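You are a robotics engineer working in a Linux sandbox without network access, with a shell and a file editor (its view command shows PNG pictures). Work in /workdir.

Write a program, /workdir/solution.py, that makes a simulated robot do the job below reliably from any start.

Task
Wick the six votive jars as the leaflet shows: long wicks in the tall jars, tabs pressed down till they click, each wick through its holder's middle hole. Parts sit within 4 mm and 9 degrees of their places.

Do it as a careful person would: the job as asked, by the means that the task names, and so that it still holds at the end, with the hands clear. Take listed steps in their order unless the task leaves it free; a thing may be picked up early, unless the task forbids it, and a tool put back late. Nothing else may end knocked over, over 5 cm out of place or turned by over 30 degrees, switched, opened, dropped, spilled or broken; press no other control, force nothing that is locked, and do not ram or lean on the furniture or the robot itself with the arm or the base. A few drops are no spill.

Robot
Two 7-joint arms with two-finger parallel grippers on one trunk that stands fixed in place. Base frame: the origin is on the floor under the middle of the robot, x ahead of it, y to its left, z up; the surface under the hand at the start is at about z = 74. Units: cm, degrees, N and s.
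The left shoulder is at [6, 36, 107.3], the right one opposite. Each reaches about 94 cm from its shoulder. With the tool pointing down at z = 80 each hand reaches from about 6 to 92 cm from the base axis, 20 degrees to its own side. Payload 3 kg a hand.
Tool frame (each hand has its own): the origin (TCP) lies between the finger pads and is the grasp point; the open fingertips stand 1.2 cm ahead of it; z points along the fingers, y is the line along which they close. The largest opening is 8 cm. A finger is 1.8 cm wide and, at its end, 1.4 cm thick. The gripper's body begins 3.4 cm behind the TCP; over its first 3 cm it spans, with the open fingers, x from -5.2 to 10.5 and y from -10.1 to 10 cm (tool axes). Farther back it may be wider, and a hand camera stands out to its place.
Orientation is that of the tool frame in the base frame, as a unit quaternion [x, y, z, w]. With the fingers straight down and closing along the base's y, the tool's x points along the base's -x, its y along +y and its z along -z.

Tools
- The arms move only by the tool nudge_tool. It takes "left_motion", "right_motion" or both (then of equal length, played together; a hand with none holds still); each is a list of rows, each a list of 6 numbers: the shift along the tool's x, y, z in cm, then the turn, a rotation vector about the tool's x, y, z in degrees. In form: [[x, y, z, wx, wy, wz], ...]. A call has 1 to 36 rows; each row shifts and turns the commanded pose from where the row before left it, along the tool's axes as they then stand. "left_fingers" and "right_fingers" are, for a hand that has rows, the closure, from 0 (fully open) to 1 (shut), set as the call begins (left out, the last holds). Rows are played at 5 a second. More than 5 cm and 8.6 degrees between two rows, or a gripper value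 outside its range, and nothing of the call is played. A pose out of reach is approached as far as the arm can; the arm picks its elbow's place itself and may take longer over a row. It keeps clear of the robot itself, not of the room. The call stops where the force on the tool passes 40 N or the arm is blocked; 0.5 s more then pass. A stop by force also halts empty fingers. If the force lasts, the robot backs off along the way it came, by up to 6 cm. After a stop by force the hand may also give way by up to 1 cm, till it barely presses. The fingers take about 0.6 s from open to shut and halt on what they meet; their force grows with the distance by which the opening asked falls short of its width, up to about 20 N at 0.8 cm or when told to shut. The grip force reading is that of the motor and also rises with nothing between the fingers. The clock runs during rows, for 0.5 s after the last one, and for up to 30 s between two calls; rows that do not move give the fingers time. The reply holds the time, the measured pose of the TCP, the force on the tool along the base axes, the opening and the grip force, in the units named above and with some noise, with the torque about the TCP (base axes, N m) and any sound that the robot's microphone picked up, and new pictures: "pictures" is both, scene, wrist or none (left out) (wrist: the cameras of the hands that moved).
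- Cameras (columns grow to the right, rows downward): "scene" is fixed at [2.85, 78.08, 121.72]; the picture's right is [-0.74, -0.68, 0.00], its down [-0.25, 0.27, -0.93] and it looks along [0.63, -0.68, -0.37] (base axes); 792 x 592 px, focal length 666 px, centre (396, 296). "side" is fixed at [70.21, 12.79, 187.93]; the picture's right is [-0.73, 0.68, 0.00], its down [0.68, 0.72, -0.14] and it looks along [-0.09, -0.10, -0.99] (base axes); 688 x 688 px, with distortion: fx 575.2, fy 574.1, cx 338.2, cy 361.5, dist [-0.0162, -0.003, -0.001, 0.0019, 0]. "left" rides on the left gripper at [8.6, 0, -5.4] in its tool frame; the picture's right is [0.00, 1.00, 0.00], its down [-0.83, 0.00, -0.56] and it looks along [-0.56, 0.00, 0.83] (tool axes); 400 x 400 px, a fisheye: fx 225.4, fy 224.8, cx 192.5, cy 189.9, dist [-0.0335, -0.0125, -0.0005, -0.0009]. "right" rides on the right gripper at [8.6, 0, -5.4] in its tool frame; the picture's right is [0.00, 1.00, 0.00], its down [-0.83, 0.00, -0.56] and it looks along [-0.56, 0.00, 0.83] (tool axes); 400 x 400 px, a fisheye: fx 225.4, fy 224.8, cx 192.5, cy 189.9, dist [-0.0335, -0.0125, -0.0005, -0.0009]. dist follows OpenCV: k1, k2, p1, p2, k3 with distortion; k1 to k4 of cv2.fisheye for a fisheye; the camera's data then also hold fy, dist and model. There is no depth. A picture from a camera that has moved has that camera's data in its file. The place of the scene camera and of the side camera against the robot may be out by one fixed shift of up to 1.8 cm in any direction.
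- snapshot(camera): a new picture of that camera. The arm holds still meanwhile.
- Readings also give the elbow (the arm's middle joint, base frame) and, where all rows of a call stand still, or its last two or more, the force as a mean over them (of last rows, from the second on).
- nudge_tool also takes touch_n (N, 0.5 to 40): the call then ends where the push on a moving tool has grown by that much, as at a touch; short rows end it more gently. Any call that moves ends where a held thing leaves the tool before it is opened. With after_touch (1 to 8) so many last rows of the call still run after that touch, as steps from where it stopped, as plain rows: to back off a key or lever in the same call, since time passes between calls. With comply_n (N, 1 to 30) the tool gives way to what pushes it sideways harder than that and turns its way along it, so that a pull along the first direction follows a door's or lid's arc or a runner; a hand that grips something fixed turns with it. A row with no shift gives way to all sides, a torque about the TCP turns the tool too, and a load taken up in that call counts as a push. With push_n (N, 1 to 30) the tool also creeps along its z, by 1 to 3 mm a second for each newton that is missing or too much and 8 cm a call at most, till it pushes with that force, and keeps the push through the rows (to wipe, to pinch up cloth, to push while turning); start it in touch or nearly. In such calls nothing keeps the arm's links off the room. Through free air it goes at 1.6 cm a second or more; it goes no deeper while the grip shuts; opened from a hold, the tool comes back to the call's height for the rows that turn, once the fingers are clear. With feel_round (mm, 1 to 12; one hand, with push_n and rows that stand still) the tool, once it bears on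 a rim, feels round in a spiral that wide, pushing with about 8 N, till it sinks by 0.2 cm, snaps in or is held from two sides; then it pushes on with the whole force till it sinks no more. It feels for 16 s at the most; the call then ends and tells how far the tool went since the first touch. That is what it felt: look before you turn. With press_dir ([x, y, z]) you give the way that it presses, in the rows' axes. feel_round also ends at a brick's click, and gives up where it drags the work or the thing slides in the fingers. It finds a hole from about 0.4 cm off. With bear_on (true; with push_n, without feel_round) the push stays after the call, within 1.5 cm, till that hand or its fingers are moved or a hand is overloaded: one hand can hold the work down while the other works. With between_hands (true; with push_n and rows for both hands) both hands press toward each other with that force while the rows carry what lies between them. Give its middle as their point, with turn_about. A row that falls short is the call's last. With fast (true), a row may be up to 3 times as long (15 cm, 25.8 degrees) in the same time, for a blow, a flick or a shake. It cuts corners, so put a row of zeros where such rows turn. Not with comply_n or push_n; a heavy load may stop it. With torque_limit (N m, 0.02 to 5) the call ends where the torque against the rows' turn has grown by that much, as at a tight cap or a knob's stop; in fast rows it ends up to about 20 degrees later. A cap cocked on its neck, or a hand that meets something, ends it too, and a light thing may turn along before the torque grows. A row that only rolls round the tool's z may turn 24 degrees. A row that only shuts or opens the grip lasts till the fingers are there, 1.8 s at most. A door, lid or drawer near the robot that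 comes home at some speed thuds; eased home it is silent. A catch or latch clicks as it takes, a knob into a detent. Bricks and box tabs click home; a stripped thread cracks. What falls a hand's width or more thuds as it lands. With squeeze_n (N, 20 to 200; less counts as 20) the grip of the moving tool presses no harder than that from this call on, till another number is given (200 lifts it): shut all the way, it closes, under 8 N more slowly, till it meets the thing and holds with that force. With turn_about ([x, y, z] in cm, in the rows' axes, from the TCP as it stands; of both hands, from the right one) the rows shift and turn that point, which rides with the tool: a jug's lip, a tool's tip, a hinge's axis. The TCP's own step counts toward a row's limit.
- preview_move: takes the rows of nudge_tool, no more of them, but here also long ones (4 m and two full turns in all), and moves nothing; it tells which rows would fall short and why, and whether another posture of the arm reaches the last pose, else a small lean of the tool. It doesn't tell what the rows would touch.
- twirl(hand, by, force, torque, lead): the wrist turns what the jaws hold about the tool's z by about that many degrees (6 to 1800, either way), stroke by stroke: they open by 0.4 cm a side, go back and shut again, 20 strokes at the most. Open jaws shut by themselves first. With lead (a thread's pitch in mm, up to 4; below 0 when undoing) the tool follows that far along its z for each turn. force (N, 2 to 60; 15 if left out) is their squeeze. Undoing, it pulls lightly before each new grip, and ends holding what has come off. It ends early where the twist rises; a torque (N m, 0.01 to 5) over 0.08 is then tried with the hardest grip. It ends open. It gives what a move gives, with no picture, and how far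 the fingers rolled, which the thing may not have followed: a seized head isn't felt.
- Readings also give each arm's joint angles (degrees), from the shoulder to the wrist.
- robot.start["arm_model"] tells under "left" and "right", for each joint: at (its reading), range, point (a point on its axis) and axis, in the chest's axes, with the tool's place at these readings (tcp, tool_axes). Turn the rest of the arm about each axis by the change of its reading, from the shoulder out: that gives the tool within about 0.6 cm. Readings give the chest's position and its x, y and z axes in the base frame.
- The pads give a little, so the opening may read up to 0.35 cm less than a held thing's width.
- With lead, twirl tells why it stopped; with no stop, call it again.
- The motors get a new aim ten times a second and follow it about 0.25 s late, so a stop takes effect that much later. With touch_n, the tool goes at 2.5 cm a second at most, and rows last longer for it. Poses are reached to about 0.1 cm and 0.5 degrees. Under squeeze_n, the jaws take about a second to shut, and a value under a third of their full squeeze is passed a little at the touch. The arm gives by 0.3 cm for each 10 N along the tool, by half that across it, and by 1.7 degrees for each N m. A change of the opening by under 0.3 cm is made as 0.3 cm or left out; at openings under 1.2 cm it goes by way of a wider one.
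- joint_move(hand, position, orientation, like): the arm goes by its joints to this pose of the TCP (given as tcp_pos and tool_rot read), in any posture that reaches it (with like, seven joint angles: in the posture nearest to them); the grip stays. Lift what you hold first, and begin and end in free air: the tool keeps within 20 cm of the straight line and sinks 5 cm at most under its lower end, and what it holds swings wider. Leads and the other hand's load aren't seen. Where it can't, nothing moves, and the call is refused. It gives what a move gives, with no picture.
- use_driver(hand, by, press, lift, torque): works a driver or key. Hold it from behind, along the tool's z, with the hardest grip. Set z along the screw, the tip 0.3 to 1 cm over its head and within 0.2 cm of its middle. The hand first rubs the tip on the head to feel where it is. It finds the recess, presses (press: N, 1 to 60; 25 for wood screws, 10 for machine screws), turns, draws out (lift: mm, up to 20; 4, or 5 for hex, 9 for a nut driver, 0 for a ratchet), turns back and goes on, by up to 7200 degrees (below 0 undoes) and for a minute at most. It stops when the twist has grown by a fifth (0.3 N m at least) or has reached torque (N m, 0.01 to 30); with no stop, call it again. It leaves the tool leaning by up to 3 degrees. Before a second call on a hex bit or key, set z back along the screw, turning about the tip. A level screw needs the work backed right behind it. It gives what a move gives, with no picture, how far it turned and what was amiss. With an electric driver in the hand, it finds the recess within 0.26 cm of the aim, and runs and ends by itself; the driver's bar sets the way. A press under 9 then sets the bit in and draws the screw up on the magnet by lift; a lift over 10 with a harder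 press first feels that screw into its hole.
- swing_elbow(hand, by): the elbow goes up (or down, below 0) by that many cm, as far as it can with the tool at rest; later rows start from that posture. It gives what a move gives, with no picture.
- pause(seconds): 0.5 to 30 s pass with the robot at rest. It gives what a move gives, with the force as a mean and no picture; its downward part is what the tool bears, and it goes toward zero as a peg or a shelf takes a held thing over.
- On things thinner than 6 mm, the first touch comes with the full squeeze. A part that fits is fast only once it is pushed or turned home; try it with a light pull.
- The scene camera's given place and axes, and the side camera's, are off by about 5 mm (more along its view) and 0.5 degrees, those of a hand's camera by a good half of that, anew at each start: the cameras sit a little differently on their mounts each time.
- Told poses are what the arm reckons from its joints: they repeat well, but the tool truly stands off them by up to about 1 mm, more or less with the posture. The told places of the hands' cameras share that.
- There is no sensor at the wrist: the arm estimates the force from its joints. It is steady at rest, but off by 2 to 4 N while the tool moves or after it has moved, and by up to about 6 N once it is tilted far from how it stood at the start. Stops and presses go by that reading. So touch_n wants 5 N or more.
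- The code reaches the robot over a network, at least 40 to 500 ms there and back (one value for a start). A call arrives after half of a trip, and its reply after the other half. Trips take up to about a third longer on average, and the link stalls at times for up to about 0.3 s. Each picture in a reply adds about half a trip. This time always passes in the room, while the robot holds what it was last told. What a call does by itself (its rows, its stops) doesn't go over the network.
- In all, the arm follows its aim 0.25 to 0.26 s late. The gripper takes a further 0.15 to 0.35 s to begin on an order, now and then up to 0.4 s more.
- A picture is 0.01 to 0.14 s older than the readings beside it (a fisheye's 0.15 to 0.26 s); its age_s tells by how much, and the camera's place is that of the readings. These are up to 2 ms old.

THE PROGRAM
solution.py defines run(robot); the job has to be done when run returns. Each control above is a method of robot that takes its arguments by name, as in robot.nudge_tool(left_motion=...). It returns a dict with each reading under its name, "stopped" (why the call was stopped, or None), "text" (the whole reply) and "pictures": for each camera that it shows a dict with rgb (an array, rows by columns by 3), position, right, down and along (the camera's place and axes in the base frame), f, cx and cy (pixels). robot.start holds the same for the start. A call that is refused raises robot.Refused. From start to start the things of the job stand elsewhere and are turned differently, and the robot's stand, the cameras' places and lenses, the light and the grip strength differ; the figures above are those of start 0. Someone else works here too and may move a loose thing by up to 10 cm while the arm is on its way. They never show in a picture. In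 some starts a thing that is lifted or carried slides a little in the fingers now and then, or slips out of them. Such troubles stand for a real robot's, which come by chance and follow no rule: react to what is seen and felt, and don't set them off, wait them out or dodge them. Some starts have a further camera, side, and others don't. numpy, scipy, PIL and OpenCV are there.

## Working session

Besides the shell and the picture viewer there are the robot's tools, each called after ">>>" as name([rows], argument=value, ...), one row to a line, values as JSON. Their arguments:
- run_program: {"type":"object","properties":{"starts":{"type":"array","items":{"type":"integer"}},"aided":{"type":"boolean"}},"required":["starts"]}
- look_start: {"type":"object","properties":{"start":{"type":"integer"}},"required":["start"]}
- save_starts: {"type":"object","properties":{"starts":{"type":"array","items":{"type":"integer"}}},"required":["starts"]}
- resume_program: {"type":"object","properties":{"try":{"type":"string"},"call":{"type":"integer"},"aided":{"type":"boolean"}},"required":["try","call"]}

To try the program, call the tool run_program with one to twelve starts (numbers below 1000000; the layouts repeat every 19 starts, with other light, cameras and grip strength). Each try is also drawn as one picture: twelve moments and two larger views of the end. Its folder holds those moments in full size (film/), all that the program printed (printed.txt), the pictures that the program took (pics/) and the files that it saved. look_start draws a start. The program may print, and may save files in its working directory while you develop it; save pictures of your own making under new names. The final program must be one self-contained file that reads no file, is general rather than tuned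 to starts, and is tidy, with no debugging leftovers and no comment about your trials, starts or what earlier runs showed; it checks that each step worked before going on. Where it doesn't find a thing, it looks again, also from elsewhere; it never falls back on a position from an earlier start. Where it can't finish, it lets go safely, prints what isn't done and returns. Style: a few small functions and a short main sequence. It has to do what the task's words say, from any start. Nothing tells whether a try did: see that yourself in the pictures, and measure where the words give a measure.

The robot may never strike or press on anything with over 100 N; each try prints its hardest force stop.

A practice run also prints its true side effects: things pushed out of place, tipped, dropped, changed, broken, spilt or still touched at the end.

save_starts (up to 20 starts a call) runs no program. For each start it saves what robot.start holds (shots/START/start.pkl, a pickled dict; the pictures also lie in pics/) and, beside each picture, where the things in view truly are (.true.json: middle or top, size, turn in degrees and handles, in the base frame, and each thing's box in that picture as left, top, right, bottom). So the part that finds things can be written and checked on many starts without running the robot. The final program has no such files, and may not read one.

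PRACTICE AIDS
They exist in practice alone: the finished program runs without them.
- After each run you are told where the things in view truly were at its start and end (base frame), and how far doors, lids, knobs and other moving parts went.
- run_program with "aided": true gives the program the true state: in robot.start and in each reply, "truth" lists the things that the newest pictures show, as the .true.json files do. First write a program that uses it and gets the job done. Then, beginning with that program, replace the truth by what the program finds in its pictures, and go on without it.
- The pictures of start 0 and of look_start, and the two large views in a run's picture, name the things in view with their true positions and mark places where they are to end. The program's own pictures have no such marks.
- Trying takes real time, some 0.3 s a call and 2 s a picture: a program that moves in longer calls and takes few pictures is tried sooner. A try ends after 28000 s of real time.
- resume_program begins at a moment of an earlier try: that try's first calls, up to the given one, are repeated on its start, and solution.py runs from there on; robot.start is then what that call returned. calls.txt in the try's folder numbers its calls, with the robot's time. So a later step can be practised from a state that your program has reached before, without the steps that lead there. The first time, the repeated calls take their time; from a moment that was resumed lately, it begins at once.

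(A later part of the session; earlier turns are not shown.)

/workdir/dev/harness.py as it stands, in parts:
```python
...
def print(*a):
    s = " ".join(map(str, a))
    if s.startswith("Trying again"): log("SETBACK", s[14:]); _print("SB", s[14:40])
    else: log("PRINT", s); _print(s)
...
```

View /tmp/v.png

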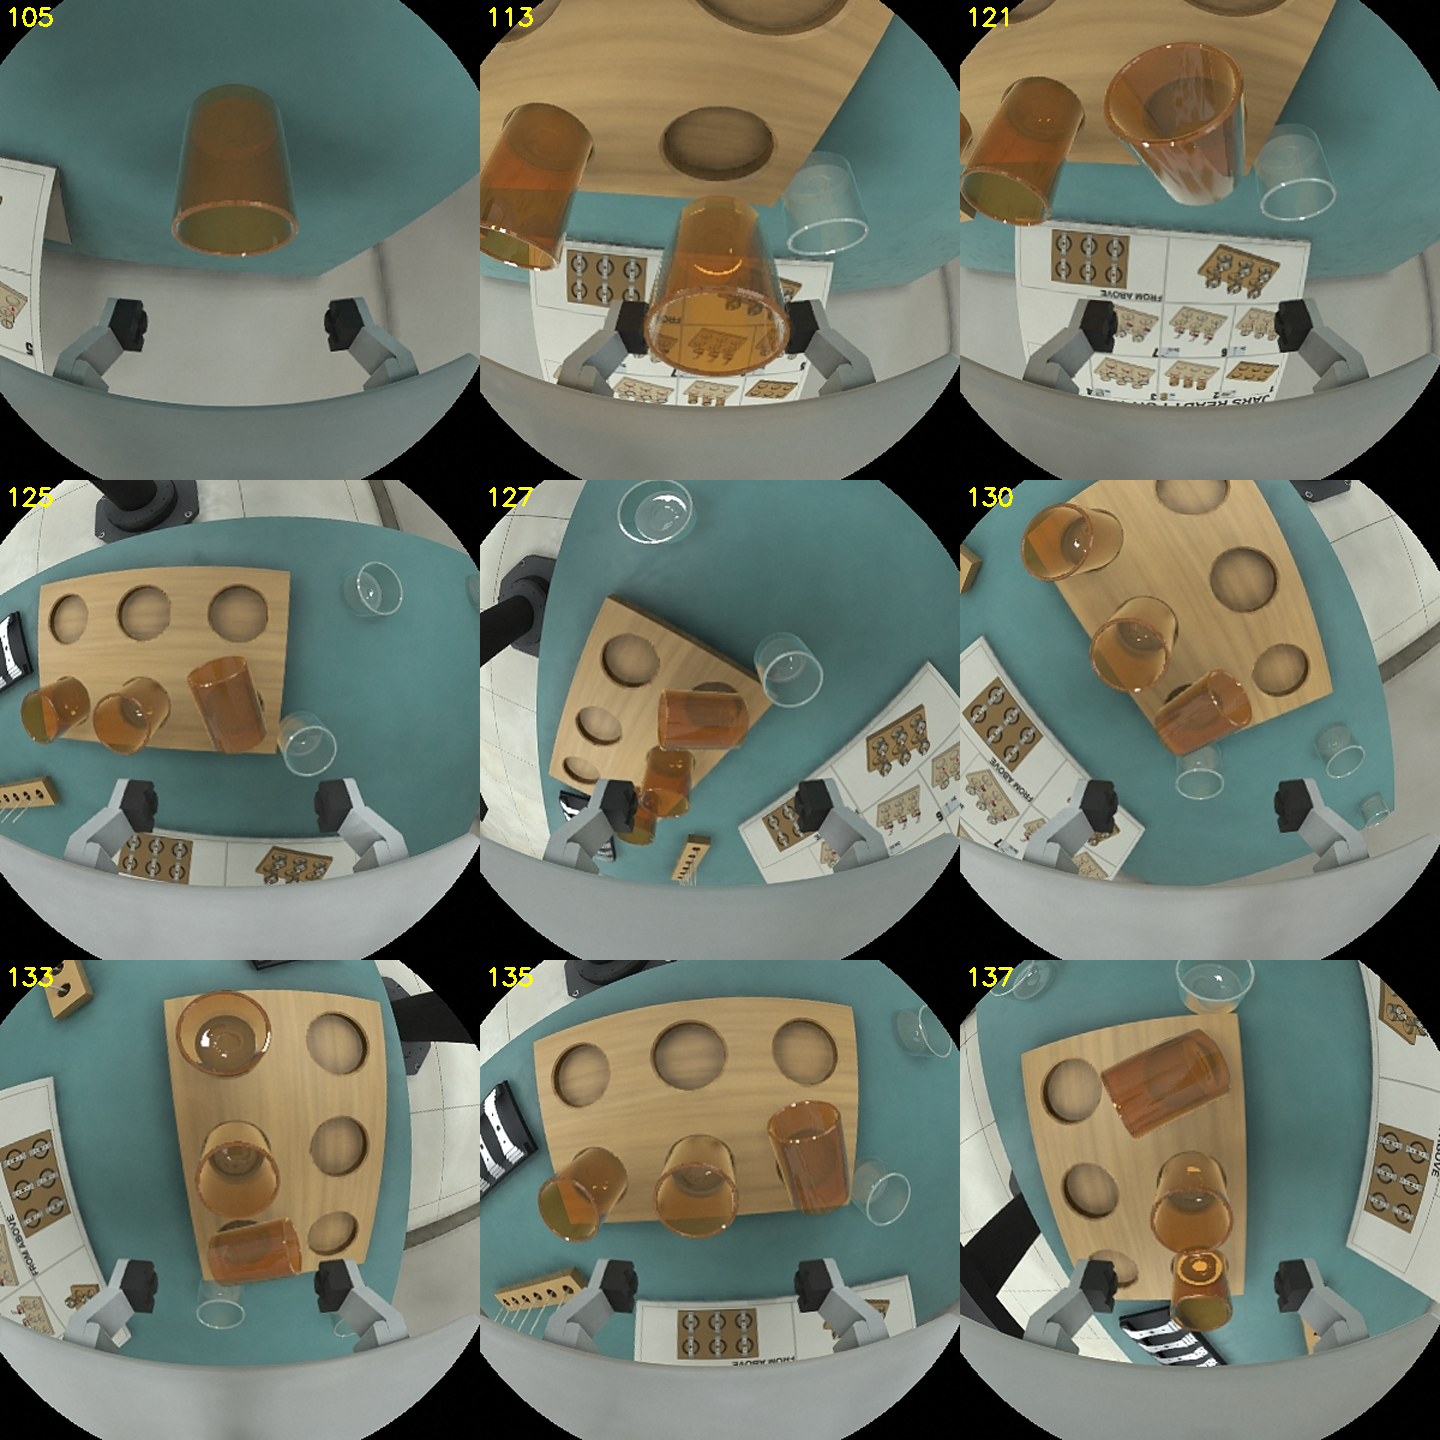

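```bash
cd /workdir && cat dev/mk.sh; ls dev; cat dev/harness.py 2>/dev/null | head -150; cat dev/ev.sh; cat dev/ts.sh; cat dev/mkcases.py
```

```text
#!/bin/bash
# mk.sh final | mk.sh "OPTIONS dict"
cd /workdir
cat dev/p1.py dev/p2.py dev/p3.py > dev/prog.py
if [ "$1" == final ]; then cp dev/prog.py solution.py; else (cat dev/prog.py; echo; echo "OPT = dict($1)"; cat dev/harness.py) > solution.py; fi
python -c "import ast;ast.parse(open('/workdir/solution.py').read())"
a1.py
bak
base.py
cam.py
data.py
e1.py
e2.py
e20.py
e21.py
e22.py
e23.py
e24.py
ed.py
ev.py
ev.sh
fake.py
harness.py
hcases.py
mk.sh
mkcases.py
mounts.pkl
p1.py
p2.py
p3.py
pl.py
prog.py
pv.py
rep.sh
sh.py
show.py
t24.py
t_30.py
t_89.py
t_aim.py
t_aim2.py
t_drag.py
t_drag_plot.py
t_drops.py
t_grey.py
t_inplace.py
t_j94.py
t_jars.py
t_load.py
t_lying.py
t_lying2.py
t_lying3.py
t_search.py
t_tint.py
t_tint2.py
t_wick.py
t_wick2.py
ts.sh

# ================= development harness (not part of the final program)
import pickle as _pk, sys as _sys, time as _time, traceback as _tb
np.set_printoptions(precision=2, suppress=True, linewidth=220)
_LOG = open("log.txt", "w"); _SH = []; _ST = {"truth": None, "clock": 0, "calls": 0, "t0": _time.time()}
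def log(*a):
    _LOG.write(f"{_ST['clock']:6.1f} #{_ST['calls']} " + " ".join(map(str, a)) + "\n"); _LOG.flush()
def _name(kind):
    return {"tall jar": "tall", "short jar": "short votive", "long wick": "long", "short wick": "short wick", "holder": "holder", "board": "board"}.get(kind, "?")
def _true(part):
    T = [t for t in _ST["truth"] or [] if _name(part.kind) in t["name"]]
    return min(T, key=lambda t: np.linalg.norm(np.array(t["centre"]) - _mid(part))) if T else None
def _mid(p):
    return p.point([0, 0, -1.1]) if p.kind == "board" else middle(p)
def D(p):
    if p is None: return "None"
    s = f"<{p.kind} {_mid(p)} y{p.yaw:.0f} l{p.lean:.0f} s{p.score:.2f}"
    t = _true(p)
    if t:
        s += f" | err {_mid(p) - t['centre']}"
        if not is_round(p): s += f" dy{wrap(p.yaw - t['yaw'], 180):.0f}"
        if t["tilt"] or p.lean > 1: s += f" tilt{t['tilt']}"
    return s + ">"
class _Proxy:
    def __init__(s, robot):
        s.r, s.start, s.Refused = robot, robot.start, robot.Refused
        _ST["truth"] = robot.start.get("truth")
    def __getattr__(s, name):
        f = getattr(s.r, name)
        def call(**k):
            _ST["calls"] += 1
            if _ST["calls"] > OPT.get("calls", 900) or _time.time() - _ST["t0"] > OPT.get("wall", 2100): raise KeyboardInterrupt("cap")
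            m = [n for n in ("left", "right") if n + "_motion" in k]
            if name == "nudge_tool" and _ST.get("drop") is not None and any(any(r) for r in k[m[0] + "_motion"]):
                rows = k[m[0] + "_motion"]
                if _ST.get("gap"):
                    board, want = _ST["gap"]; _ST["drop"] = 999
                    pos = np.array(_ST["reply"][m[0] + "_tcp_pos"]); ax = Rotation.from_quat(_ST["reply"][m[0] + "_tool_rot"]).as_matrix()
                    for i, r in enumerate(rows):
                        hit = [u for u in np.linspace(.05, 1, 20) if distance(board, at_height(pos + ax @ r[:3] * u, 75)) < want]
                        if hit and np.linalg.norm((ax @ r[:3])[:2]) > .5:
                            rows = rows[:i] + [list(np.array(r) * hit[0]), [0] * 6, [0] * 6, [0] * 6]; _ST["drop"] = i + 3; _ST["gap"] = None; break
                        pos = pos + ax @ r[:3]; ax = ax @ Rotation.from_rotvec(r[3:], degrees=True).as_matrix()
                if len(rows) > _ST["drop"]:
                    n = _ST["drop"]; _ST["drop"] = None; log("   DROP")
                    if n: f(**{**k, m[0] + "_motion": rows[:n]})
                    w = _ST["reply"][m[0] + "_gripper_width"]
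                    f(**{m[0] + "_motion": [[0] * 3 + list(_RNG.normal(0, 2, 3))] + [[0] * 6] * 3, m[0] + "_fingers": max(0, 1 - (w + 1.6) / 8)})
                    r = f(**{m[0] + "_motion": [[0, 0, -1, 0, 0, 0]] * 2 + [[0] * 6] * 3})
                    r = f(**{m[0] + "_motion": [[0] * 6] * 4, m[0] + "_fingers": 1})
                    r["stopped"] = "the held thing left the tool"; _ST["reply"] = r
                    if r.get("truth"): _ST["truth"] = r["truth"]
                    return r
                _ST["drop"] -= len(rows)
            if name == "joint_move": log("JOINT", k, _ST["reply"][k["hand"] + "_joint angles"])
            r = f(**k)
            if name == "preview_move":
                if "fall short" in r["text"]: log("   preview short", r["text"][:400].replace("\n", " | "))
                return r
            _ST["clock"] = r.get("clock", _ST["clock"]); _ST["reply"] = r
            if r.get("truth"):
                if _ST["truth"] and len(r["truth"]) != 16: log("   truth has", len(r["truth"]))
                _ST["truth"] = r["truth"]
            ex = [l for l in r["text"].split("\n") if not l.startswith(("left", "right", "chest", "clock", "stopped in row", "truth", "stops so far"))]
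            if "out of reach" in r["text"]: ex += [l for l in r["text"].split("\n") if "out of reach" in l]
            if ex or (r["stopped"] and "as much as was asked" not in r["stopped"]): log("   !!", [e[:200] for e in ex], (r["stopped"] or "")[:90])
            return r
        return call
_RNG = np.random.default_rng(int(_time.time() * 1e6) % 2 ** 31)
def _arm_drop(g):
    kind = family(g.part.kind); share = OPT.get("drops", {}).get(kind, 0)
    if not g.part.stray and g.part.lean < 6 and _RNG.random() < share and _ST.setdefault("drops", 0) < OPT.get("most", 6):
        _ST["drop"] = int(_RNG.integers(*OPT.get("rows", (2, 13)))); _ST["drops"] += 1
        _ST["gap"] = OPT.get("gap") and kind == "holder" and (g.arm.scene.fixed["board"], _RNG.uniform(1.8, 3.5))
def _wrap(owner, name, before=None, after=None):
    get = (lambda: globals()[name]) if owner is None else (lambda: getattr(owner, name))
    f = get()
    def g(*a, **k):
        if before: before(*a, **k)
        r = f(*a, **k)
        if after: after(r, *a, **k)
        return r
    if owner is None: globals()[name] = g
    else: setattr(owner, name, g)
    for key, v in list(FITTING.items()):
        if v is f: FITTING[key] = g
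def _caller():
    return "/".join(f.name for f in _tb.extract_stack()[:-3] if f.name not in ("g", "run", "<module>", "supply", "<listcomp>", "call") and "solution" in f.filename)
def _shot(v, arm, *a):
    d = dict(v.picture); d.update(tag=_caller(), cam=arm.name, mount=arm.mount.copy(), gap=arm.gap, call=_ST["calls"], aim=arm.aim.copy(), scene=_ST.get("scene"),
                                  read={a: b for a, b in _ST["reply"].items() if a not in ("pictures", "text")})
    _SH.append(d); log("   shot", len(_SH) - 1, arm.name, arm.aim, d["tag"])
_wrap(Arm, "look_from", after=_shot)
_wrap(None, "confirm", after=lambda r, v, t, *a: log("   confirm", D(t), "->", D(r)))
_wrap(None, "calibrate", after=lambda r, v, rack: log("calibrate", r, len(v), v[0].mount[:3], np.degrees(v[0].mount[3:])))
_wrap(None, "map_table", after=lambda r, sc, v: log("map", r, *("\n      " + D(t) for t in sc.things()[1:] if t.kind in LENGTH or t.kind == "board")))
_wrap(None, "take_stock", after=lambda r, arms, sc: log("stock", *("\n      " + D(t) for t in sc.things()[1:] if t.kind in LENGTH or t.kind in ("board", "holder"))))
_wrap(None, "pick", before=lambda g: log("PICK", g.arm.name, D(g.part), g.spot, g.pose, "gap", round(g.gap, 2), "skew", g.skew, "cost", round(g.cost, 1)),
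      after=lambda r, g: (log("   got", round(g.arm.gap, 2), D(g.arm.held())), _arm_drop(g)))
_wrap(None, "check_load", before=lambda a, v: _ST.update(b=D(a.held())), after=lambda r, a, v: log("   load", _ST["b"], "->", D(a.held())))
_wrap(None, "search", before=lambda a, sc, k, p: (_ST.update(n=len(sc.loose), scene=_dump(sc, Thing(k, p - centre(k), np.eye(3)))), log("SEARCH", k, p, [(t["centre"], t["yaw"], t["tilt"]) for t in _ST["truth"] or [] if _name(k) in t["name"] and apart(t["centre"], p) < 20 and all(np.linalg.norm(t["centre"] - middle(q)) > 0.7 for q in sc.things()[5:])])),
      after=lambda r, a, sc, k, p: (_ST.update(scene=None), log("SEARCHED", D(sc.loose[-1]) if len(sc.loose) > _ST["n"] else "nothing")))
def _dump(sc, lost):
    t = lambda p: (p.kind, p.pos, p.axes)
    return dict(fixed={k: t(v) for k, v in sc.fixed.items()}, parts=[t(p) for p in sc.things()[len(sc.fixed):]], top=sc.top, lost=t(lost), id=_ST["calls"])
_wrap(None, "likeliest", after=lambda r, *a: log("   likeliest", *("\n        " + D(p) for p in r[:3])))
_wrap(None, "set_down", before=lambda a, g, y: log("SETDOWN", D(g), round(y)))
_wrap(Arm, "lower", after=lambda r, a, h, *x, **k: log("   lower left", round(a.pos[2] - h, 2), np.array(a.reply[a.name + "_wrist_force"]), D(a.held()) if a.load else ""))
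_wrap(Arm, "push_down", after=lambda r, a, *x, **k: log("   pushed", x, k, a.pos, a.heard))
for _n in ("seat_jar", "press_wick", "thread_holder"):
    _wrap(None, _n, before=lambda a, st, y: _ST.update(drop=_ST.get("drop")), after=lambda r, a, st, *x, _n=_n: (_ST.update(drop=None), log("DONE", _n)))
_wrap(None, "drag_clear", before=lambda a, sc: log("DRAG?", *map(D, sc.loose)), after=lambda r, a, sc: log("DRAGGED", r, a[0].aim, *map(D, sc.missing)))
_wrap(None, "release", before=lambda a, p: _ST.update(drop=None, gap=None))
_wrap(Arm, "miss", before=lambda a, p, why: log("   miss", a.name, p, why))
_wrap(None, "measure_board", after=lambda r, a: log("board", D(a.scene.fixed["board"])))
_print = print
def print(*a):
    s = " ".join(map(str, a))
    if s.startswith("Trying again"): log("SETBACK", s[14:]); _print("SB", s[14:40])
    else: log("PRINT", s); _print(s)
def verdict():
    T = _ST["truth"]
    if not T: return
    b = [t for t in T if "board" in t["name"]][0]; B = Thing("board", np.array(b["centre"]), turned(b["yaw"])); bad = []
    P = B.point(POCKETS)
    for t in T:
        c = np.array(t["centre"]); off = apart(P, c).min(); n = t["name"]
        ok = "board" in n or (off < 0.4 and t["tilt"] < 4 and (
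            abs(c[2] - 78.9) < .15 if "tall" in n else abs(c[2] - 77.7) < .15 if "short votive" in n else abs(c[2] - 80.5) < .06 if "long" in n
            else min(abs(c[2] - 82.5), abs(c[2] - 80.1)) < .15 and abs(wrap(t["yaw"] - b["yaw"] - 90, 180)) < 6))
        if not ok: bad.append((n, t["centre"], round(off, 2), t["yaw"], t["tilt"]))
    log("VERDICT", bad); print("VERDICT", len(bad), "bad; calls", _ST["calls"], "clock", round(_ST["clock"]))
_run = run
def run(robot):
    try:
        _run(_Proxy(robot))
    except BaseException:
        log(_tb.format_exc()); print("CRASH", _tb.format_exc()[-300:])
    finally:
        verdict(); log("real", round(_time.time() - _ST["t0"]), "cpu", round(_time.process_time()))
        _pk.dump(_SH, open("shots.pkl", "wb"))
#!/bin/bash
# ev.sh RUN : events
grep -E "DRAG|DROP|SEARCHED|SETBACK|SETDOWN|VERDICT|PICK|DONE" /workdir/runs/$1/log.txt | grep -v "stops so far" | sed -E 's/ +/ /g' | awk '/PICK/{p=$0; if(t){print; next}} /DONE/{if(t)print; t=0; next} /DROP/{if(!t)print p; t=1; next} /SETBACK a part slipped/{t=1; print $1,$2,"slip"; next} /PICK/{next} {t=1; print}' | cut -c1-${2:-175}
cd /workdir; export OMP_NUM_THREADS=1; python dev/t_search.py "$1" 0 > /tmp/s0 2>&1 & python dev/t_search.py "$1" 1 > /tmp/s1 2>&1; wait; cat /tmp/s0 /tmp/s1 | sort
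import sys,glob,re; sys.path.insert(0,'dev')
from data import *
C=[]
for r in [r for r in sorted(p[:-10] for p in glob.glob('runs/0[12][0-9]_*/shots.pkl')) if r[5:8]>'010']:
    S=load(r); L=open(r+'/log.txt').read().split('\n')
    fresh=[int(re.search(r'#(\d+)',l)[1]) for l in L if 'slipped out' in l]
    for c in fresh:
        D=[d for d in S if d['scene'] and d['scene']['id']==c]
        first=[d for d in D[:3] if 'examine' not in d['tag']]
        if first: C.append(dict(name=r[5:]+f'#{c}',views=[{k:v for k,v in d.items() if k!='scene'} for d in first],scene=first[0]['scene'],
                                close=[{k:v for k,v in d.items() if k!='scene'} for d in D[len(first):len(first)+3] if 'examine' in d['tag']]))
pickle.dump(C,open('/tmp/cases.pkl','wb')); print(len(C))
```

```bash
cd /workdir && dev/mk.sh "calls=135,wall=900" && wc -l solution.py
```

```text
1794 solution.py
```

>>> run_program(starts=[98], aided=true)

```text
start 98: the program ran to its end; ended at 321 s after 135 calls; force stops 0; side effects: none; picture: runs/022_start98/film.png
truly, at the start (base frame, cm): pouring board middle [63.3, 19.9, 75.1], turned 81.0 degrees; tall votive jar middle [70.3, 54.5, 77.9], turned 154.0 degrees; small wick holder middle [57.6, -0.9, 76.5], turned 11.0 degrees; tall votive jar middle [80.2, 49.6, 77.9], turned 173.0 degrees; small wick holder middle [58.4, -5.1, 76.5], turned 11.0 degrees; tall votive jar middle [87.0, 59.9, 77.9], turned -74.0 degrees; small wick holder middle [59.2, -9.3, 76.5], turned 11.0 degrees; short votive jar middle [57.9, 45.1, 76.7], turned 74.0 degrees; small wick holder middle [60.0, -13.6, 76.5], turned 11.0 degrees; short votive jar middle [54.8, 69.9, 76.7], turned 169.0 degrees; small wick holder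 middle [60.8, -17.8, 76.5], turned 11.0 degrees; short votive jar middle [68.4, 42.2, 76.7], turned 165.0 degrees; small wick holder middle [61.5, -22.0, 76.5], turned 11.0 degrees; long wick middle [80.6, -3.3, 79.7], turned 100.0 degrees; long wick middle [81.3, -7.3, 79.7], turned 100.0 degrees; long wick middle [81.9, -11.2, 79.7], turned 100.0 degrees
truly, at the end (base frame, cm): pouring board middle [63.3, 19.9, 75.1], turned 81.0 degrees; tall votive jar middle [68.3, 19.0, 78.9], turned 124.0 degrees; small wick holder middle [57.6, -0.9, 76.5], turned 11.0 degrees; tall votive jar middle [66.6, 9.2, 78.9], turned 144.0 degrees; small wick holder middle [58.4, -5.1, 76.5], turned 11.0 degrees; tall votive jar middle [69.9, 29.0, 78.9], turned -88.0 degrees; small wick holder middle [59.2, -9.3, 76.5], turned 11.0 degrees; short votive jar middle [57.9, 45.1, 76.7], turned 74.0 degrees; small wick holder middle [60.0, -13.6, 76.5], turned 11.0 degrees; short votive jar middle [54.8, 69.9, 76.7], turned 169.0 degrees; small wick holder middle [60.8, -17.8, 76.5], turned 11.0 degrees; short votive jar middle [56.8, 10.8, 77.7], turned 165.0 degrees; small wick holder middle [61.5, -22.0, 76.5], turned 11.0 degrees; long wick middle [80.6, -3.3, 79.7], turned 100.0 degrees; long wick middle [81.3, -7.3, 79.7], turned 100.0 degrees; long wick middle [81.9, -11.2, 79.7], turned 100.0 degrees
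SB a tall jar isn't where it 
CRASH , line 1685, in call
    if _ST["calls"] > OPT.get("calls", 900) or _time.time() - _ST["t0"] > OPT.get("wall", 2100): raise KeyboardInterrupt("cap")
                                                                                                 ^^^^^^^^^^^^^^^^^^^^^^^^^^^^^^
KeyboardInterrupt: cap

VERDICT 11 bad; calls 136 clock 320
```

```bash
cd /workdir && cp dev/bak/final_v4.py solution.py; sed -n '/PICK/,$p' runs/022_start98/log.txt | cut -c1-260 | head -90
```

```text
 136.7 #48 PICK left <tall jar [80.37 49.19 77.9 ] y0 l0 s0.59 | err [ 0.17 -0.41 -0.  ]> (0, 0, -0.8) [80.37 49.19 81.   15.    0.  ] gap 8.0 skew 0 cost 0.1
 144.1 #50    shot 20 left [80.37 49.19 86.58 15.    0.  ] assemble/fit_all/advance/pick
 144.1 #50    confirm <tall jar [80.37 49.19 77.9 ] y0 l0 s0.59 | err [ 2.17 -7.71 -0.  ]> -> None
 144.1 #50    miss left [80.37 49.19 81.   15.    0.  ] a tall jar isn't where it was
 144.1 #50 SETBACK a tall jar isn't where it was.
 144.1 #50 SEARCH tall jar [80.37 49.19 77.9 ] [([78.2, 56.9, 77.9], 174.0, 0)]
 147.9 #53    shot 21 left [75.21 48.27 94.6  10.06 -6.  ] assemble/fit_all/advance/recover/search_table/<genexpr>/search/look_at/looks_from
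 153.2 #55    shot 22 left [ 75.78  54.65  94.04 -49.94   0.  ] assemble/fit_all/advance/recover/search_table/<genexpr>/search/look_at/looks_from
 161.3 #57    shot 23 left [77.94 42.48 93.96 70.06  0.  ] assemble/fit_all/advance/recover/search_table/<genexpr>/search/look_at/looks_from
 161.3 #57    likeliest 
        <tall jar [78.31 56.89 77.9 ] y132 l0 s0.58 | err [ 0.11 -0.01  0.  ]> 
        <tall jar [83.25 58.78 77.59] y14 l68 s0.31 | err [-3.75 -1.12 -0.31] tilt0> 
        <tall jar [69.61 51.92 85.42] y0 l8 s0.25 | err [-0.69 -2.58  7.52] tilt0>
 191.1 #59    shot 24 left [ 78.5   56.25  90.26 106.11 -10.  ] assemble/fit_all/advance/recover/search_table/<genexpr>/search/examine/look_at/looks_from
 197.6 #61    shot 25 left [ 77.68  56.7   89.41  16.11 -10.  ] assemble/fit_all/advance/recover/search_table/<genexpr>/search/examine/look_at/looks_from
 204.2 #63    shot 26 left [ 78.13  57.53  89.34 -73.89 -10.  ] assemble/fit_all/advance/recover/search_table/<genexpr>/search/examine/look_at/looks_from
 204.2 #63    likeliest 
        <tall jar [78.23 56.82 77.9 ] y132 l0 s0.71 | err [ 0.03 -0.08  0.  ]>
 204.2 #63 SEARCHED <tall jar [78.23 56.82 77.9 ] y132 l0 s0.71 | err [ 0.03 -0.08  0.  ]>
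 204.2 #64 PICK left <tall jar [78.23 56.82 77.9 ] y132 l0 s0.71 | err [ 0.03 -0.08  0.  ]> (0, 0, -0.8) [78.23 56.82 81.   15.    0.  ] gap 8.0 skew 0 cost 0.0
 214.0 #66    shot 27 left [78.23 56.82 86.29 15.    0.  ] assemble/fit_all/advance/pick
 214.0 #66    confirm <tall jar [78.23 56.82 77.9 ] y132 l0 s0.71 | err [ 0.03 -0.08  0.  ]> -> <tall jar [78.2  56.81 77.9 ] y132 l0 s0.58 | err [ 0.   -0.09  0.  ]>
 217.7 #69    lower left 0.01 [0.8 0.9 0.4] 
 219.5 #70    got 5.79 <tall jar [78.19 56.84 77.9 ] y132 l0 s0.58 | err [-0.01 -0.06 -0.  ]>
 226.8 #73    shot 28 left [ 66.71   9.1   85.21 -15.    -0.24] assemble/fit_all/advance/seat_jar
 226.8 #73    load <tall jar [66.75  9.11 82.28] y102 l0 s0.58 | err [ 0.05  0.01 -0.02]> -> <tall jar [66.75  9.11 82.28] y102 l0 s0.58 | err [ 0.05  0.01 -0.02]>
 226.8 #73    confirm <board [63.38 19.78 75.1 ] y81 l0 s0.69 | err [ 0.08 -0.12  0.  ] dy-0> -> <board [63.34 19.78 75.1 ] y81 l0 s0.60 | err [ 0.04 -0.12  0.  ] dy-0>
 230.3 #76    lower left 0.01 [3.4 0.4 1.3] <tall jar [66.69  9.15 78.91] y102 l0 s0.58 | err [-0.01 -0.05  0.01]>
 235.3 #80    shot 29 left [ 66.69   9.16  87.02 -15.17  -0.2 ] assemble/fit_all/advance/seat_jar/release
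 235.3 #80    confirm <tall jar [66.67  9.11 78.9 ] y0 l0 s0.00 | err [ 0.07 -0.09 -0.  ]> -> <tall jar [66.61  9.15 78.9 ] y0 l0 s0.65 | err [ 0.01 -0.05 -0.  ]>
 235.3 #80 DONE seat_jar
 235.3 #81 PICK left <tall jar [70.26 54.58 77.9 ] y0 l0 s0.59 | err [-0.04  0.08 -0.  ]> (0, 0, -0.8) [70.26 54.58 81.   15.    0.  ] gap 8.0 skew 0 cost 0.0
 241.2 #83    shot 30 left [70.26 54.58 86.07 15.    0.  ] assemble/fit_all/advance/pick
 241.2 #83    confirm <tall jar [70.26 54.58 77.9 ] y0 l0 s0.59 | err [-0.04  0.08 -0.  ]> -> <tall jar [70.29 54.41 77.9 ] y0 l0 s0.72 | err [-0.01 -0.09 -0.  ]>
 244.6 #86    lower left 0.07 [2.2 0.6 0.6] 
 246.4 #87    got 5.77 <tall jar [70.28 54.46 77.9 ] y0 l0 s0.72 | err [-0.02 -0.04 -0.  ]>
 253.1 #90    shot 31 left [ 68.25  18.98  85.22 -15.     0.34] assemble/fit_all/advance/seat_jar
 253.1 #90    load <tall jar [68.35 18.97 82.06] y-30 l0 s0.72 | err [ 0.05 -0.03 -0.04]> -> <tall jar [68.35 18.97 82.06] y-30 l0 s0.72 | err [ 0.05 -0.03 -0.04]>
 253.1 #90    confirm <board [63.34 19.78 75.1 ] y81 l0 s0.60 | err [ 0.04 -0.12  0.  ] dy-0> -> <board [63.35 19.81 75.1 ] y81 l0 s0.58 | err [ 0.05 -0.09  0.  ] dy-0>
 257.5 #93    lower left -0.01 [2.7 1.5 1. ] <tall jar [68.3  19.03 78.89] y-30 l0 s0.72 | err [-0.    0.03 -0.01]>
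 262.3 #97    shot 32 left [ 68.25  19.02  87.01 -15.06   0.54] assemble/fit_all/advance/seat_jar/release
 262.3 #97    confirm <tall jar [68.28 19.   78.9 ] y0 l0 s0.00 | err [-0.02  0.   -0.  ]> -> <tall jar [68.32 18.97 78.9 ] y0 l0 s0.64 | err [ 0.02 -0.03 -0.  ]>
 262.3 #97 DONE seat_jar
 262.3 #98 PICK left <tall jar [86.73 59.85 77.9 ] y0 l0 s0.48 | err [-0.27 -0.05 -0.  ]> (0, 0, -0.8) [86.57 59.81 81.29 15.   30.  ] gap 8.0 skew 0 cost 1.9
 268.2 #100    shot 33 left [86.57 59.81 86.34 15.   30.  ] assemble/fit_all/advance/pick
 268.2 #100    confirm <tall jar [86.73 59.85 77.9 ] y0 l0 s0.48 | err [-0.27 -0.05 -0.  ]> -> <tall jar [86.91 59.77 77.9 ] y0 l0 s0.68 | err [-0.09 -0.13 -0.  ]>
 271.6 #103    lower left 0.08 [ 1.3 -0.3  1.3] 
 273.4 #104    got 5.77 <tall jar [86.89 59.85 77.9 ] y-0 l0 s0.68 | err [-0.11  0.05  0.  ]>
 279.3 #107    shot 34 left [69.72 28.88 85.53  0.   29.57] assemble/fit_all/advance/seat_jar
 279.3 #107    load <tall jar [69.92 28.89 82.03] y-15 l1 s0.68 | err [-0.08 -0.01 -0.07] tilt1> -> <tall jar [69.92 28.89 82.03] y-15 l1 s0.68 | err [-0.08 -0.01 -0.07] tilt1>
 279.3 #107    confirm <board [63.35 19.81 75.1 ] y81 l0 s0.58 | err [ 0.05 -0.09  0.  ] dy-0> -> <board [63.26 19.84 75.1 ] y81 l0 s0.44 | err [-0.04 -0.06  0.  ] dy-0>
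 282.9 #110    lower left -0.02 [ 0.8 -2.1  1.3] <tall jar [69.86 28.96 78.88] y-15 l0 s0.68 | err [-0.04 -0.04 -0.02]>
 287.8 #114    shot 35 left [69.67 28.95 87.31  0.06 29.8 ] assemble/fit_all/advance/seat_jar/release
 287.8 #114    confirm <tall jar [69.81 28.9  78.9 ] y0 l0 s0.00 | err [-0.09 -0.1  -0.  ]> -> <tall jar [69.8  28.88 78.9 ] y0 l0 s0.60 | err [-0.1  -0.12 -0.  ]>
 287.8 #114 DONE seat_jar
 287.8 #115 PICK left <short jar [68.46 42.49 76.7 ] y0 l0 s0.60 | err [0.06 0.29 0.  ]> (0, 0, -0.8) [ 68.46  42.49  78.6  -30.     0.  ] gap 8.0 skew 0 cost 0.4
 293.8 #117    shot 36 left [ 68.46  42.49  84.34 -30.     0.  ] assemble/fit_all/advance/pick
 293.8 #117    confirm <short jar [68.46 42.49 76.7 ] y0 l0 s0.60 | err [0.06 0.29 0.  ]> -> <short jar [68.51 42.16 76.7 ] y0 l0 s0.76 | err [ 0.11 -0.04  0.  ]>
 296.7 #119    lower left -0.04 [2.4 0.5 1. ] 
 298.5 #120    got 5.73 <short jar [68.51 42.16 76.7 ] y-0 l0 s0.76 | err [ 0.11 -0.04 -0.  ]>
 304.8 #123    shot 37 left [ 56.72  10.77  82.76 -30.    -0.22] assemble/fit_all/advance/seat_jar
 304.8 #123    load <short jar [56.63 10.75 81.07] y-0 l0 s0.76 | err [ 0.03 -0.05  0.07]> -> <short jar [56.63 10.75 81.07] y-0 l0 s0.76 | err [ 0.03 -0.05  0.07]>
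 304.8 #123    confirm <board [63.26 19.84 75.1 ] y81 l0 s0.44 | err [-0.04 -0.06  0.  ] dy-0> -> <board [63.38 19.83 75.1 ] y81 l0 s0.49 | err [ 0.08 -0.07  0.  ] dy-0>
 308.4 #126    lower left 0.04 [4.  1.6 0.5] <short jar [56.87 10.74 77.74] y0 l0 s0.76 | err [ 0.07 -0.06  0.04]>
 313.1 #130    shot 38 left [ 56.9   10.73  84.6  -29.8   -0.44] assemble/fit_all/advance/seat_jar/release
 313.1 #130    confirm <short jar [56.87 10.74 77.7 ] y0 l0 s0.00 | err [ 0.07 -0.06  0.  ]> -> <short jar [56.86 10.72 77.7 ] y0 l0 s0.73 | err [ 0.06 -0.08  0.  ]>
 313.1 #130 DONE seat_jar
 313.1 #131 PICK left <short jar [57.76 44.93 76.7 ] y0 l0 s0.61 | err [-0.14 -0.17  0.  ]> (0, 0, -0.8) [57.76 44.93 78.6  15.    0.  ] gap 8.0 skew 0 cost 0.1
 318.6 #133    shot 39 left [57.76 44.93 83.69 15.    0.  ] assemble/fit_all/advance/pick
 318.6 #133    confirm <short jar [57.76 44.93 76.7 ] y0 l0 s0.61 | err [-0.14 -0.17  0.  ]> -> <short jar [57.92 45.05 76.7 ] y0 l0 s0.77 | err [ 0.02 -0.05  0.  ]>
 320.5 #136 Traceback (most recent call last):
  File "solution.py", line 1789, in run
    _run(_Proxy(robot))
    ~~~~^^^^^^^^^^^^^^^
  File "solution.py", line 1647, in run
    assemble(arms, scene)
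    ~~~~~~~~^^^^^^^^^^^^^
  File "solution.py", line 1619, in assemble
    fit_all(arms, scene, step)
    ~~~~~~~^^^^^^^^^^^^^^^^^^^
  File "solution.py", line 1614, in fit_all
    supply(arms, scene, station, step)
    ~~~~~~^^^^^^^^^^^^^^^^^^^^^^^^^^^^
  File "solution.py", line 1577, in supply
    if not advance(arms, scene, station, step):
           ~~~~~~~^^^^^^^^^^^^^^^^^^^^^^^^^^^^
  File "solution.py", line 1565, in advance
    pick(grip)
    ~~~~^^^^^^
  File "solution.py", line 1733, in g
```

```bash
cd /workdir && cat > solution.py <<'EOF'
def run(robot):
    s = robot.start
    print({k: s[k] for k in ("clock", "left_tcp_pos", "left_tool_rot", "left_gripper_width", "left_wrist_force", "left_finger_force", "stopped")})
    print(s["text"][-500:])
    r = robot.snapshot(camera="left")
    print([(t["centre"], t["tilt"]) for t in r.get("truth", []) if "tall" in t["name"]])
EOF
sed -n 88,103p runs/021_start98/calls.txt
```

```text
88 207.2 s nudge_tool
89 208.3 s nudge_tool
90 212.1 s nudge_tool
91 213.1 s nudge_tool
92 214.1 s nudge_tool
93 214.9 s nudge_tool
94 216.3 s nudge_tool
95 217.4 s nudge_tool
96 219.2 s nudge_tool
97 220.5 s nudge_tool
98 221.3 s nudge_tool
99 222.3 s nudge_tool
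100 223.4 s nudge_tool
101 226.8 s nudge_tool
102 227.8 s nudge_tool
103 232.1 s nudge_tool
```

>>> resume_program(try="021_start98", call=96, aided=true)

```text
start 98: the program ran to its end; ended at 219 s after 1 calls; force stops 0; side effects: none; picture: runs/023_start98/film.png
truly, at the start (base frame, cm): pouring board middle [63.3, 19.9, 75.1], turned 81.0 degrees; tall votive jar middle [70.3, 54.5, 77.9], turned 154.0 degrees; small wick holder middle [57.6, -0.9, 76.5], turned 11.0 degrees; tall votive jar middle [80.2, 49.6, 77.9], turned 173.0 degrees; small wick holder middle [58.4, -5.1, 76.5], turned 11.0 degrees; tall votive jar middle [87.0, 59.9, 77.9], turned -74.0 degrees; small wick holder middle [59.2, -9.3, 76.5], turned 11.0 degrees; short votive jar middle [57.9, 45.1, 76.7], turned 74.0 degrees; small wick holder middle [60.0, -13.6, 76.5], turned 11.0 degrees; short votive jar middle [54.8, 69.9, 76.7], turned 169.0 degrees; small wick holder middle [60.8, -17.8, 76.5], turned 11.0 degrees; short votive jar middle [68.4, 42.2, 76.7], turned 165.0 degrees; small wick holder middle [61.5, -22.0, 76.5], turned 11.0 degrees; long wick middle [80.6, -3.3, 79.7], turned 100.0 degrees; long wick middle [81.3, -7.3, 79.7], turned 100.0 degrees; long wick middle [81.9, -11.2, 79.7], turned 100.0 degrees
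truly, at the end (base frame, cm): pouring board middle [63.3, 19.9, 75.1], turned 81.0 degrees; tall votive jar middle [68.3, 19.0, 78.9], turned 124.0 degrees; small wick holder middle [57.6, -0.9, 76.5], turned 11.0 degrees; tall votive jar middle [66.7, 9.1, 78.9], turned 143.0 degrees; small wick holder middle [58.4, -5.1, 76.5], turned 11.0 degrees; tall votive jar middle [68.6, 28.6, 78.7], turned -76.0 degrees; small wick holder middle [59.2, -9.3, 76.5], turned 11.0 degrees; short votive jar middle [57.9, 45.1, 76.7], turned 74.0 degrees; small wick holder middle [60.0, -13.6, 76.5], turned 11.0 degrees; short votive jar middle [54.8, 69.9, 76.7], turned 169.0 degrees; small wick holder middle [60.8, -17.8, 76.5], turned 11.0 degrees; short votive jar middle [74.3, 36.4, 76.7], turned 121.0 degrees; small wick holder middle [61.5, -22.0, 76.5], turned 11.0 degrees; long wick middle [80.6, -3.3, 79.7], turned 100.0 degrees; long wick middle [81.3, -7.3, 79.7], turned 100.0 degrees; long wick middle [81.9, -11.2, 79.7], turned 100.0 degrees
{'clock': 219.2, 'left_tcp_pos': [69.6, 28.94, 83.29], 'left_tool_rot': [0.002, 0.966, 0.0, 0.258], 'left_gripper_width': 6.99, 'left_wrist_force': [1.3, -0.6, 1.2], 'left_finger_force': 0.1, 'stopped': None}
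_pos: [37.69, -61.86, 105.89]
right_tool_rot: [0.004, 1.0, 0.0, 0.0]
right_wrist_force: [-2.8, -0.5, -0.5]
right_mean force: [-2.86, -0.43, -0.45]
right_ft_torque: [-0.06, -0.35, 0.05]
right_gripper_width: 8.0
right_finger_force: 0.0
right_joint angles: [-39.7, -23.4, 0.5, 144.8, 0.2, 58.5, -38.9]
right_elbow: [2.21, -32.81, 139.61]
left joints allow a turn about the tool's z of: [280.0, -170.0]
chest position: [-0.01, 0.02, 107.31]
chest axes: [[1.0, 0.0, 0.0], [0.0, 1.0, 0.0], [0.0, 0.0, 1.0]]
[([68.3, 19.0, 78.9], 0), ([66.7, 9.1, 78.9], 0), ([68.6, 28.6, 78.7], 76)]
```

>>> resume_program(try="021_start98", call=95, aided=true)

```text
start 98: the program ran to its end; ended at 218 s after 1 calls; force stops 0; side effects: pour jar is still touched; picture: runs/024_start98/film.png
truly, at the start (base frame, cm): pouring board middle [63.3, 19.9, 75.1], turned 81.0 degrees; tall votive jar middle [70.3, 54.5, 77.9], turned 154.0 degrees; small wick holder middle [57.6, -0.9, 76.5], turned 11.0 degrees; tall votive jar middle [80.2, 49.6, 77.9], turned 173.0 degrees; small wick holder middle [58.4, -5.1, 76.5], turned 11.0 degrees; tall votive jar middle [87.0, 59.9, 77.9], turned -74.0 degrees; small wick holder middle [59.2, -9.3, 76.5], turned 11.0 degrees; short votive jar middle [57.9, 45.1, 76.7], turned 74.0 degrees; small wick holder middle [60.0, -13.6, 76.5], turned 11.0 degrees; short votive jar middle [54.8, 69.9, 76.7], turned 169.0 degrees; small wick holder middle [60.8, -17.8, 76.5], turned 11.0 degrees; short votive jar middle [68.4, 42.2, 76.7], turned 165.0 degrees; small wick holder middle [61.5, -22.0, 76.5], turned 11.0 degrees; long wick middle [80.6, -3.3, 79.7], turned 100.0 degrees; long wick middle [81.3, -7.3, 79.7], turned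 100.0 degrees; long wick middle [81.9, -11.2, 79.7], turned 100.0 degrees
truly, at the end (base frame, cm): pouring board middle [63.3, 19.9, 75.1], turned 81.0 degrees; tall votive jar middle [68.3, 19.0, 78.9], turned 124.0 degrees; small wick holder middle [57.6, -0.9, 76.5], turned 11.0 degrees; tall votive jar middle [66.7, 9.1, 78.9], turned 143.0 degrees; small wick holder middle [58.4, -5.1, 76.5], turned 11.0 degrees; tall votive jar middle [71.7, 29.0, 80.4], turned -81.0 degrees; small wick holder middle [59.2, -9.3, 76.5], turned 11.0 degrees; short votive jar middle [57.9, 45.1, 76.7], turned 74.0 degrees; small wick holder middle [60.0, -13.6, 76.5], turned 11.0 degrees; short votive jar middle [54.8, 69.9, 76.7], turned 169.0 degrees; small wick holder middle [60.8, -17.8, 76.5], turned 11.0 degrees; short votive jar middle [74.3, 36.4, 76.7], turned 121.0 degrees; small wick holder middle [61.5, -22.0, 76.5], turned 11.0 degrees; long wick middle [80.6, -3.3, 79.7], turned 100.0 degrees; long wick middle [81.3, -7.3, 79.7], turned 100.0 degrees; long wick middle [81.9, -11.2, 79.7], turned 100.0 degrees
{'clock': 217.4, 'left_tcp_pos': [69.6, 28.94, 83.29], 'left_tool_rot': [0.002, 0.966, 0.0, 0.258], 'left_gripper_width': 5.69, 'left_wrist_force': [0.7, -0.6, 0.9], 'left_finger_force': 26.2, 'stopped': "stopped in row 2 (left hand): the force on the tool changed by as much as was asked; the commanded pose now lies on the row's line, as far along as the tool got"}
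06, -0.32, 0.05]
right_gripper_width: 8.0
right_finger_force: 0.1
right_joint angles: [-39.7, -23.4, 0.5, 144.8, 0.2, 58.5, -38.9]
right_elbow: [2.21, -32.81, 139.59]
left joints allow a turn about the tool's z of: [280.0, -170.0]
chest position: [-0.01, 0.03, 107.31]
chest axes: [[1.0, 0.0, 0.0], [0.0, 1.0, -0.0001], [0.0, 0.0001, 1.0]]
stopped in row 2 (left hand): the force on the tool changed by as much as was asked; the commanded pose now lies on the row's line, as far along as the tool got
[([68.3, 19.0, 78.9], 0), ([66.7, 9.1, 78.9], 0), ([71.7, 29.0, 80.4], 35)]
```

>>> resume_program(try="021_start98", call=93, aided=true)

```text
start 98: the program ran to its end; ended at 215 s after 1 calls; force stops 0; side effects: pour jar is still touched; picture: runs/025_start98/film.png
truly, at the start (base frame, cm): pouring board middle [63.3, 19.9, 75.1], turned 81.0 degrees; tall votive jar middle [70.3, 54.5, 77.9], turned 154.0 degrees; small wick holder middle [57.6, -0.9, 76.5], turned 11.0 degrees; tall votive jar middle [80.2, 49.6, 77.9], turned 173.0 degrees; small wick holder middle [58.4, -5.1, 76.5], turned 11.0 degrees; tall votive jar middle [87.0, 59.9, 77.9], turned -74.0 degrees; small wick holder middle [59.2, -9.3, 76.5], turned 11.0 degrees; short votive jar middle [57.9, 45.1, 76.7], turned 74.0 degrees; small wick holder middle [60.0, -13.6, 76.5], turned 11.0 degrees; short votive jar middle [54.8, 69.9, 76.7], turned 169.0 degrees; small wick holder middle [60.8, -17.8, 76.5], turned 11.0 degrees; short votive jar middle [68.4, 42.2, 76.7], turned 165.0 degrees; small wick holder middle [61.5, -22.0, 76.5], turned 11.0 degrees; long wick middle [80.6, -3.3, 79.7], turned 100.0 degrees; long wick middle [81.3, -7.3, 79.7], turned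 100.0 degrees; long wick middle [81.9, -11.2, 79.7], turned 100.0 degrees
truly, at the end (base frame, cm): pouring board middle [63.3, 19.9, 75.1], turned 81.0 degrees; tall votive jar middle [68.3, 19.0, 78.9], turned 124.0 degrees; small wick holder middle [57.6, -0.9, 76.5], turned 11.0 degrees; tall votive jar middle [66.7, 9.1, 78.9], turned 143.0 degrees; small wick holder middle [58.4, -5.1, 76.5], turned 11.0 degrees; tall votive jar middle [71.7, 29.0, 81.3], turned -81.0 degrees; small wick holder middle [59.2, -9.3, 76.5], turned 11.0 degrees; short votive jar middle [57.9, 45.1, 76.7], turned 74.0 degrees; small wick holder middle [60.0, -13.6, 76.5], turned 11.0 degrees; short votive jar middle [54.8, 69.9, 76.7], turned 169.0 degrees; small wick holder middle [60.8, -17.8, 76.5], turned 11.0 degrees; short votive jar middle [74.3, 36.4, 76.7], turned 121.0 degrees; small wick holder middle [61.5, -22.0, 76.5], turned 11.0 degrees; long wick middle [80.6, -3.3, 79.7], turned 100.0 degrees; long wick middle [81.3, -7.3, 79.7], turned 100.0 degrees; long wick middle [81.9, -11.2, 79.7], turned 100.0 degrees
{'clock': 214.9, 'left_tcp_pos': [69.61, 28.94, 84.13], 'left_tool_rot': [0.003, 0.966, 0.002, 0.257], 'left_gripper_width': 5.69, 'left_wrist_force': [1.9, 2.0, 1.0], 'left_finger_force': 26.5, 'stopped': None}
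eft_elbow: [28.92, 29.2, 129.49]
right_tcp_pos: [37.72, -61.84, 105.9]
right_tool_rot: [0.003, 1.0, 0.0, 0.0]
right_wrist_force: [-1.7, 0.2, -0.3]
right_ft_torque: [-0.09, -0.25, 0.06]
right_gripper_width: 8.0
right_finger_force: 0.1
right_joint angles: [-39.7, -23.4, 0.5, 144.8, 0.2, 58.5, -38.9]
right_elbow: [2.21, -32.81, 139.59]
left joints allow a turn about the tool's z of: [280.0, -170.0]
chest position: [-0.01, 0.02, 107.31]
chest axes: [[1.0, 0.0, 0.0], [0.0, 1.0, 0.0], [0.0, 0.0, 1.0]]
[([68.3, 19.0, 78.9], 0), ([66.7, 9.1, 78.9], 0), ([71.7, 29.0, 81.3], 35)]
```

```bash
cd /workdir && sed -i 's/if "tall" in t\["name"\]/if "jar" in t["name"]/; /s\["text"\]/d' solution.py && cat solution.py
```

```text
def run(robot):
    s = robot.start
    print({k: s[k] for k in ("clock", "left_tcp_pos", "left_tool_rot", "left_gripper_width", "left_wrist_force", "left_finger_force", "stopped")})
    r = robot.snapshot(camera="left")
    print([(t["centre"], t["tilt"]) for t in r.get("truth", []) if "jar" in t["name"]])
```

>>> resume_program(try="021_start98", call=89, aided=true)

```text
start 98: the program ran to its end; ended at 208 s after 1 calls; force stops 0; side effects: pour jar is still touched; picture: runs/026_start98/film.png
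truly, at the start (base frame, cm): pouring board middle [63.3, 19.9, 75.1], turned 81.0 degrees; tall votive jar middle [70.3, 54.5, 77.9], turned 154.0 degrees; small wick holder middle [57.6, -0.9, 76.5], turned 11.0 degrees; tall votive jar middle [80.2, 49.6, 77.9], turned 173.0 degrees; small wick holder middle [58.4, -5.1, 76.5], turned 11.0 degrees; tall votive jar middle [87.0, 59.9, 77.9], turned -74.0 degrees; small wick holder middle [59.2, -9.3, 76.5], turned 11.0 degrees; short votive jar middle [57.9, 45.1, 76.7], turned 74.0 degrees; small wick holder middle [60.0, -13.6, 76.5], turned 11.0 degrees; short votive jar middle [54.8, 69.9, 76.7], turned 169.0 degrees; small wick holder middle [60.8, -17.8, 76.5], turned 11.0 degrees; short votive jar middle [68.4, 42.2, 76.7], turned 165.0 degrees; small wick holder middle [61.5, -22.0, 76.5], turned 11.0 degrees; long wick middle [80.6, -3.3, 79.7], turned 100.0 degrees; long wick middle [81.3, -7.3, 79.7], turned 100.0 degrees; long wick middle [81.9, -11.2, 79.7], turned 100.0 degrees
truly, at the end (base frame, cm): pouring board middle [63.3, 19.9, 75.1], turned 81.0 degrees; tall votive jar middle [68.3, 19.1, 78.9], turned 124.0 degrees; small wick holder middle [57.6, -0.9, 76.5], turned 11.0 degrees; tall votive jar middle [66.7, 9.1, 78.9], turned 143.0 degrees; small wick holder middle [58.4, -5.1, 76.5], turned 11.0 degrees; tall votive jar middle [87.0, 59.7, 79.8], turned -74.0 degrees; small wick holder middle [59.2, -9.3, 76.5], turned 11.0 degrees; short votive jar middle [57.9, 45.1, 76.7], turned 74.0 degrees; small wick holder middle [60.0, -13.6, 76.5], turned 11.0 degrees; short votive jar middle [54.8, 69.9, 76.7], turned 169.0 degrees; small wick holder middle [60.8, -17.8, 76.5],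 turned 11.0 degrees; short votive jar middle [77.5, 42.0, 76.7], turned 160.0 degrees; small wick holder middle [61.5, -22.0, 76.5], turned 11.0 degrees; long wick middle [80.6, -3.3, 79.7], turned 100.0 degrees; long wick middle [81.3, -7.3, 79.7], turned 100.0 degrees; long wick middle [81.9, -11.2, 79.7], turned 100.0 degrees
{'clock': 208.3, 'left_tcp_pos': [86.66, 59.63, 83.21], 'left_tool_rot': [-0.125, 0.958, 0.033, 0.254], 'left_gripper_width': 5.79, 'left_wrist_force': [2.0, -0.4, -3.4], 'left_finger_force': 28.2, 'stopped': None}
[([68.3, 19.1, 78.9], 0), ([66.7, 9.1, 78.9], 0), ([87.0, 59.7, 79.9], 0), ([57.9, 45.1, 76.7], 0), ([54.8, 69.9, 76.7], 0), ([77.5, 42.0, 76.7], 0)]
```

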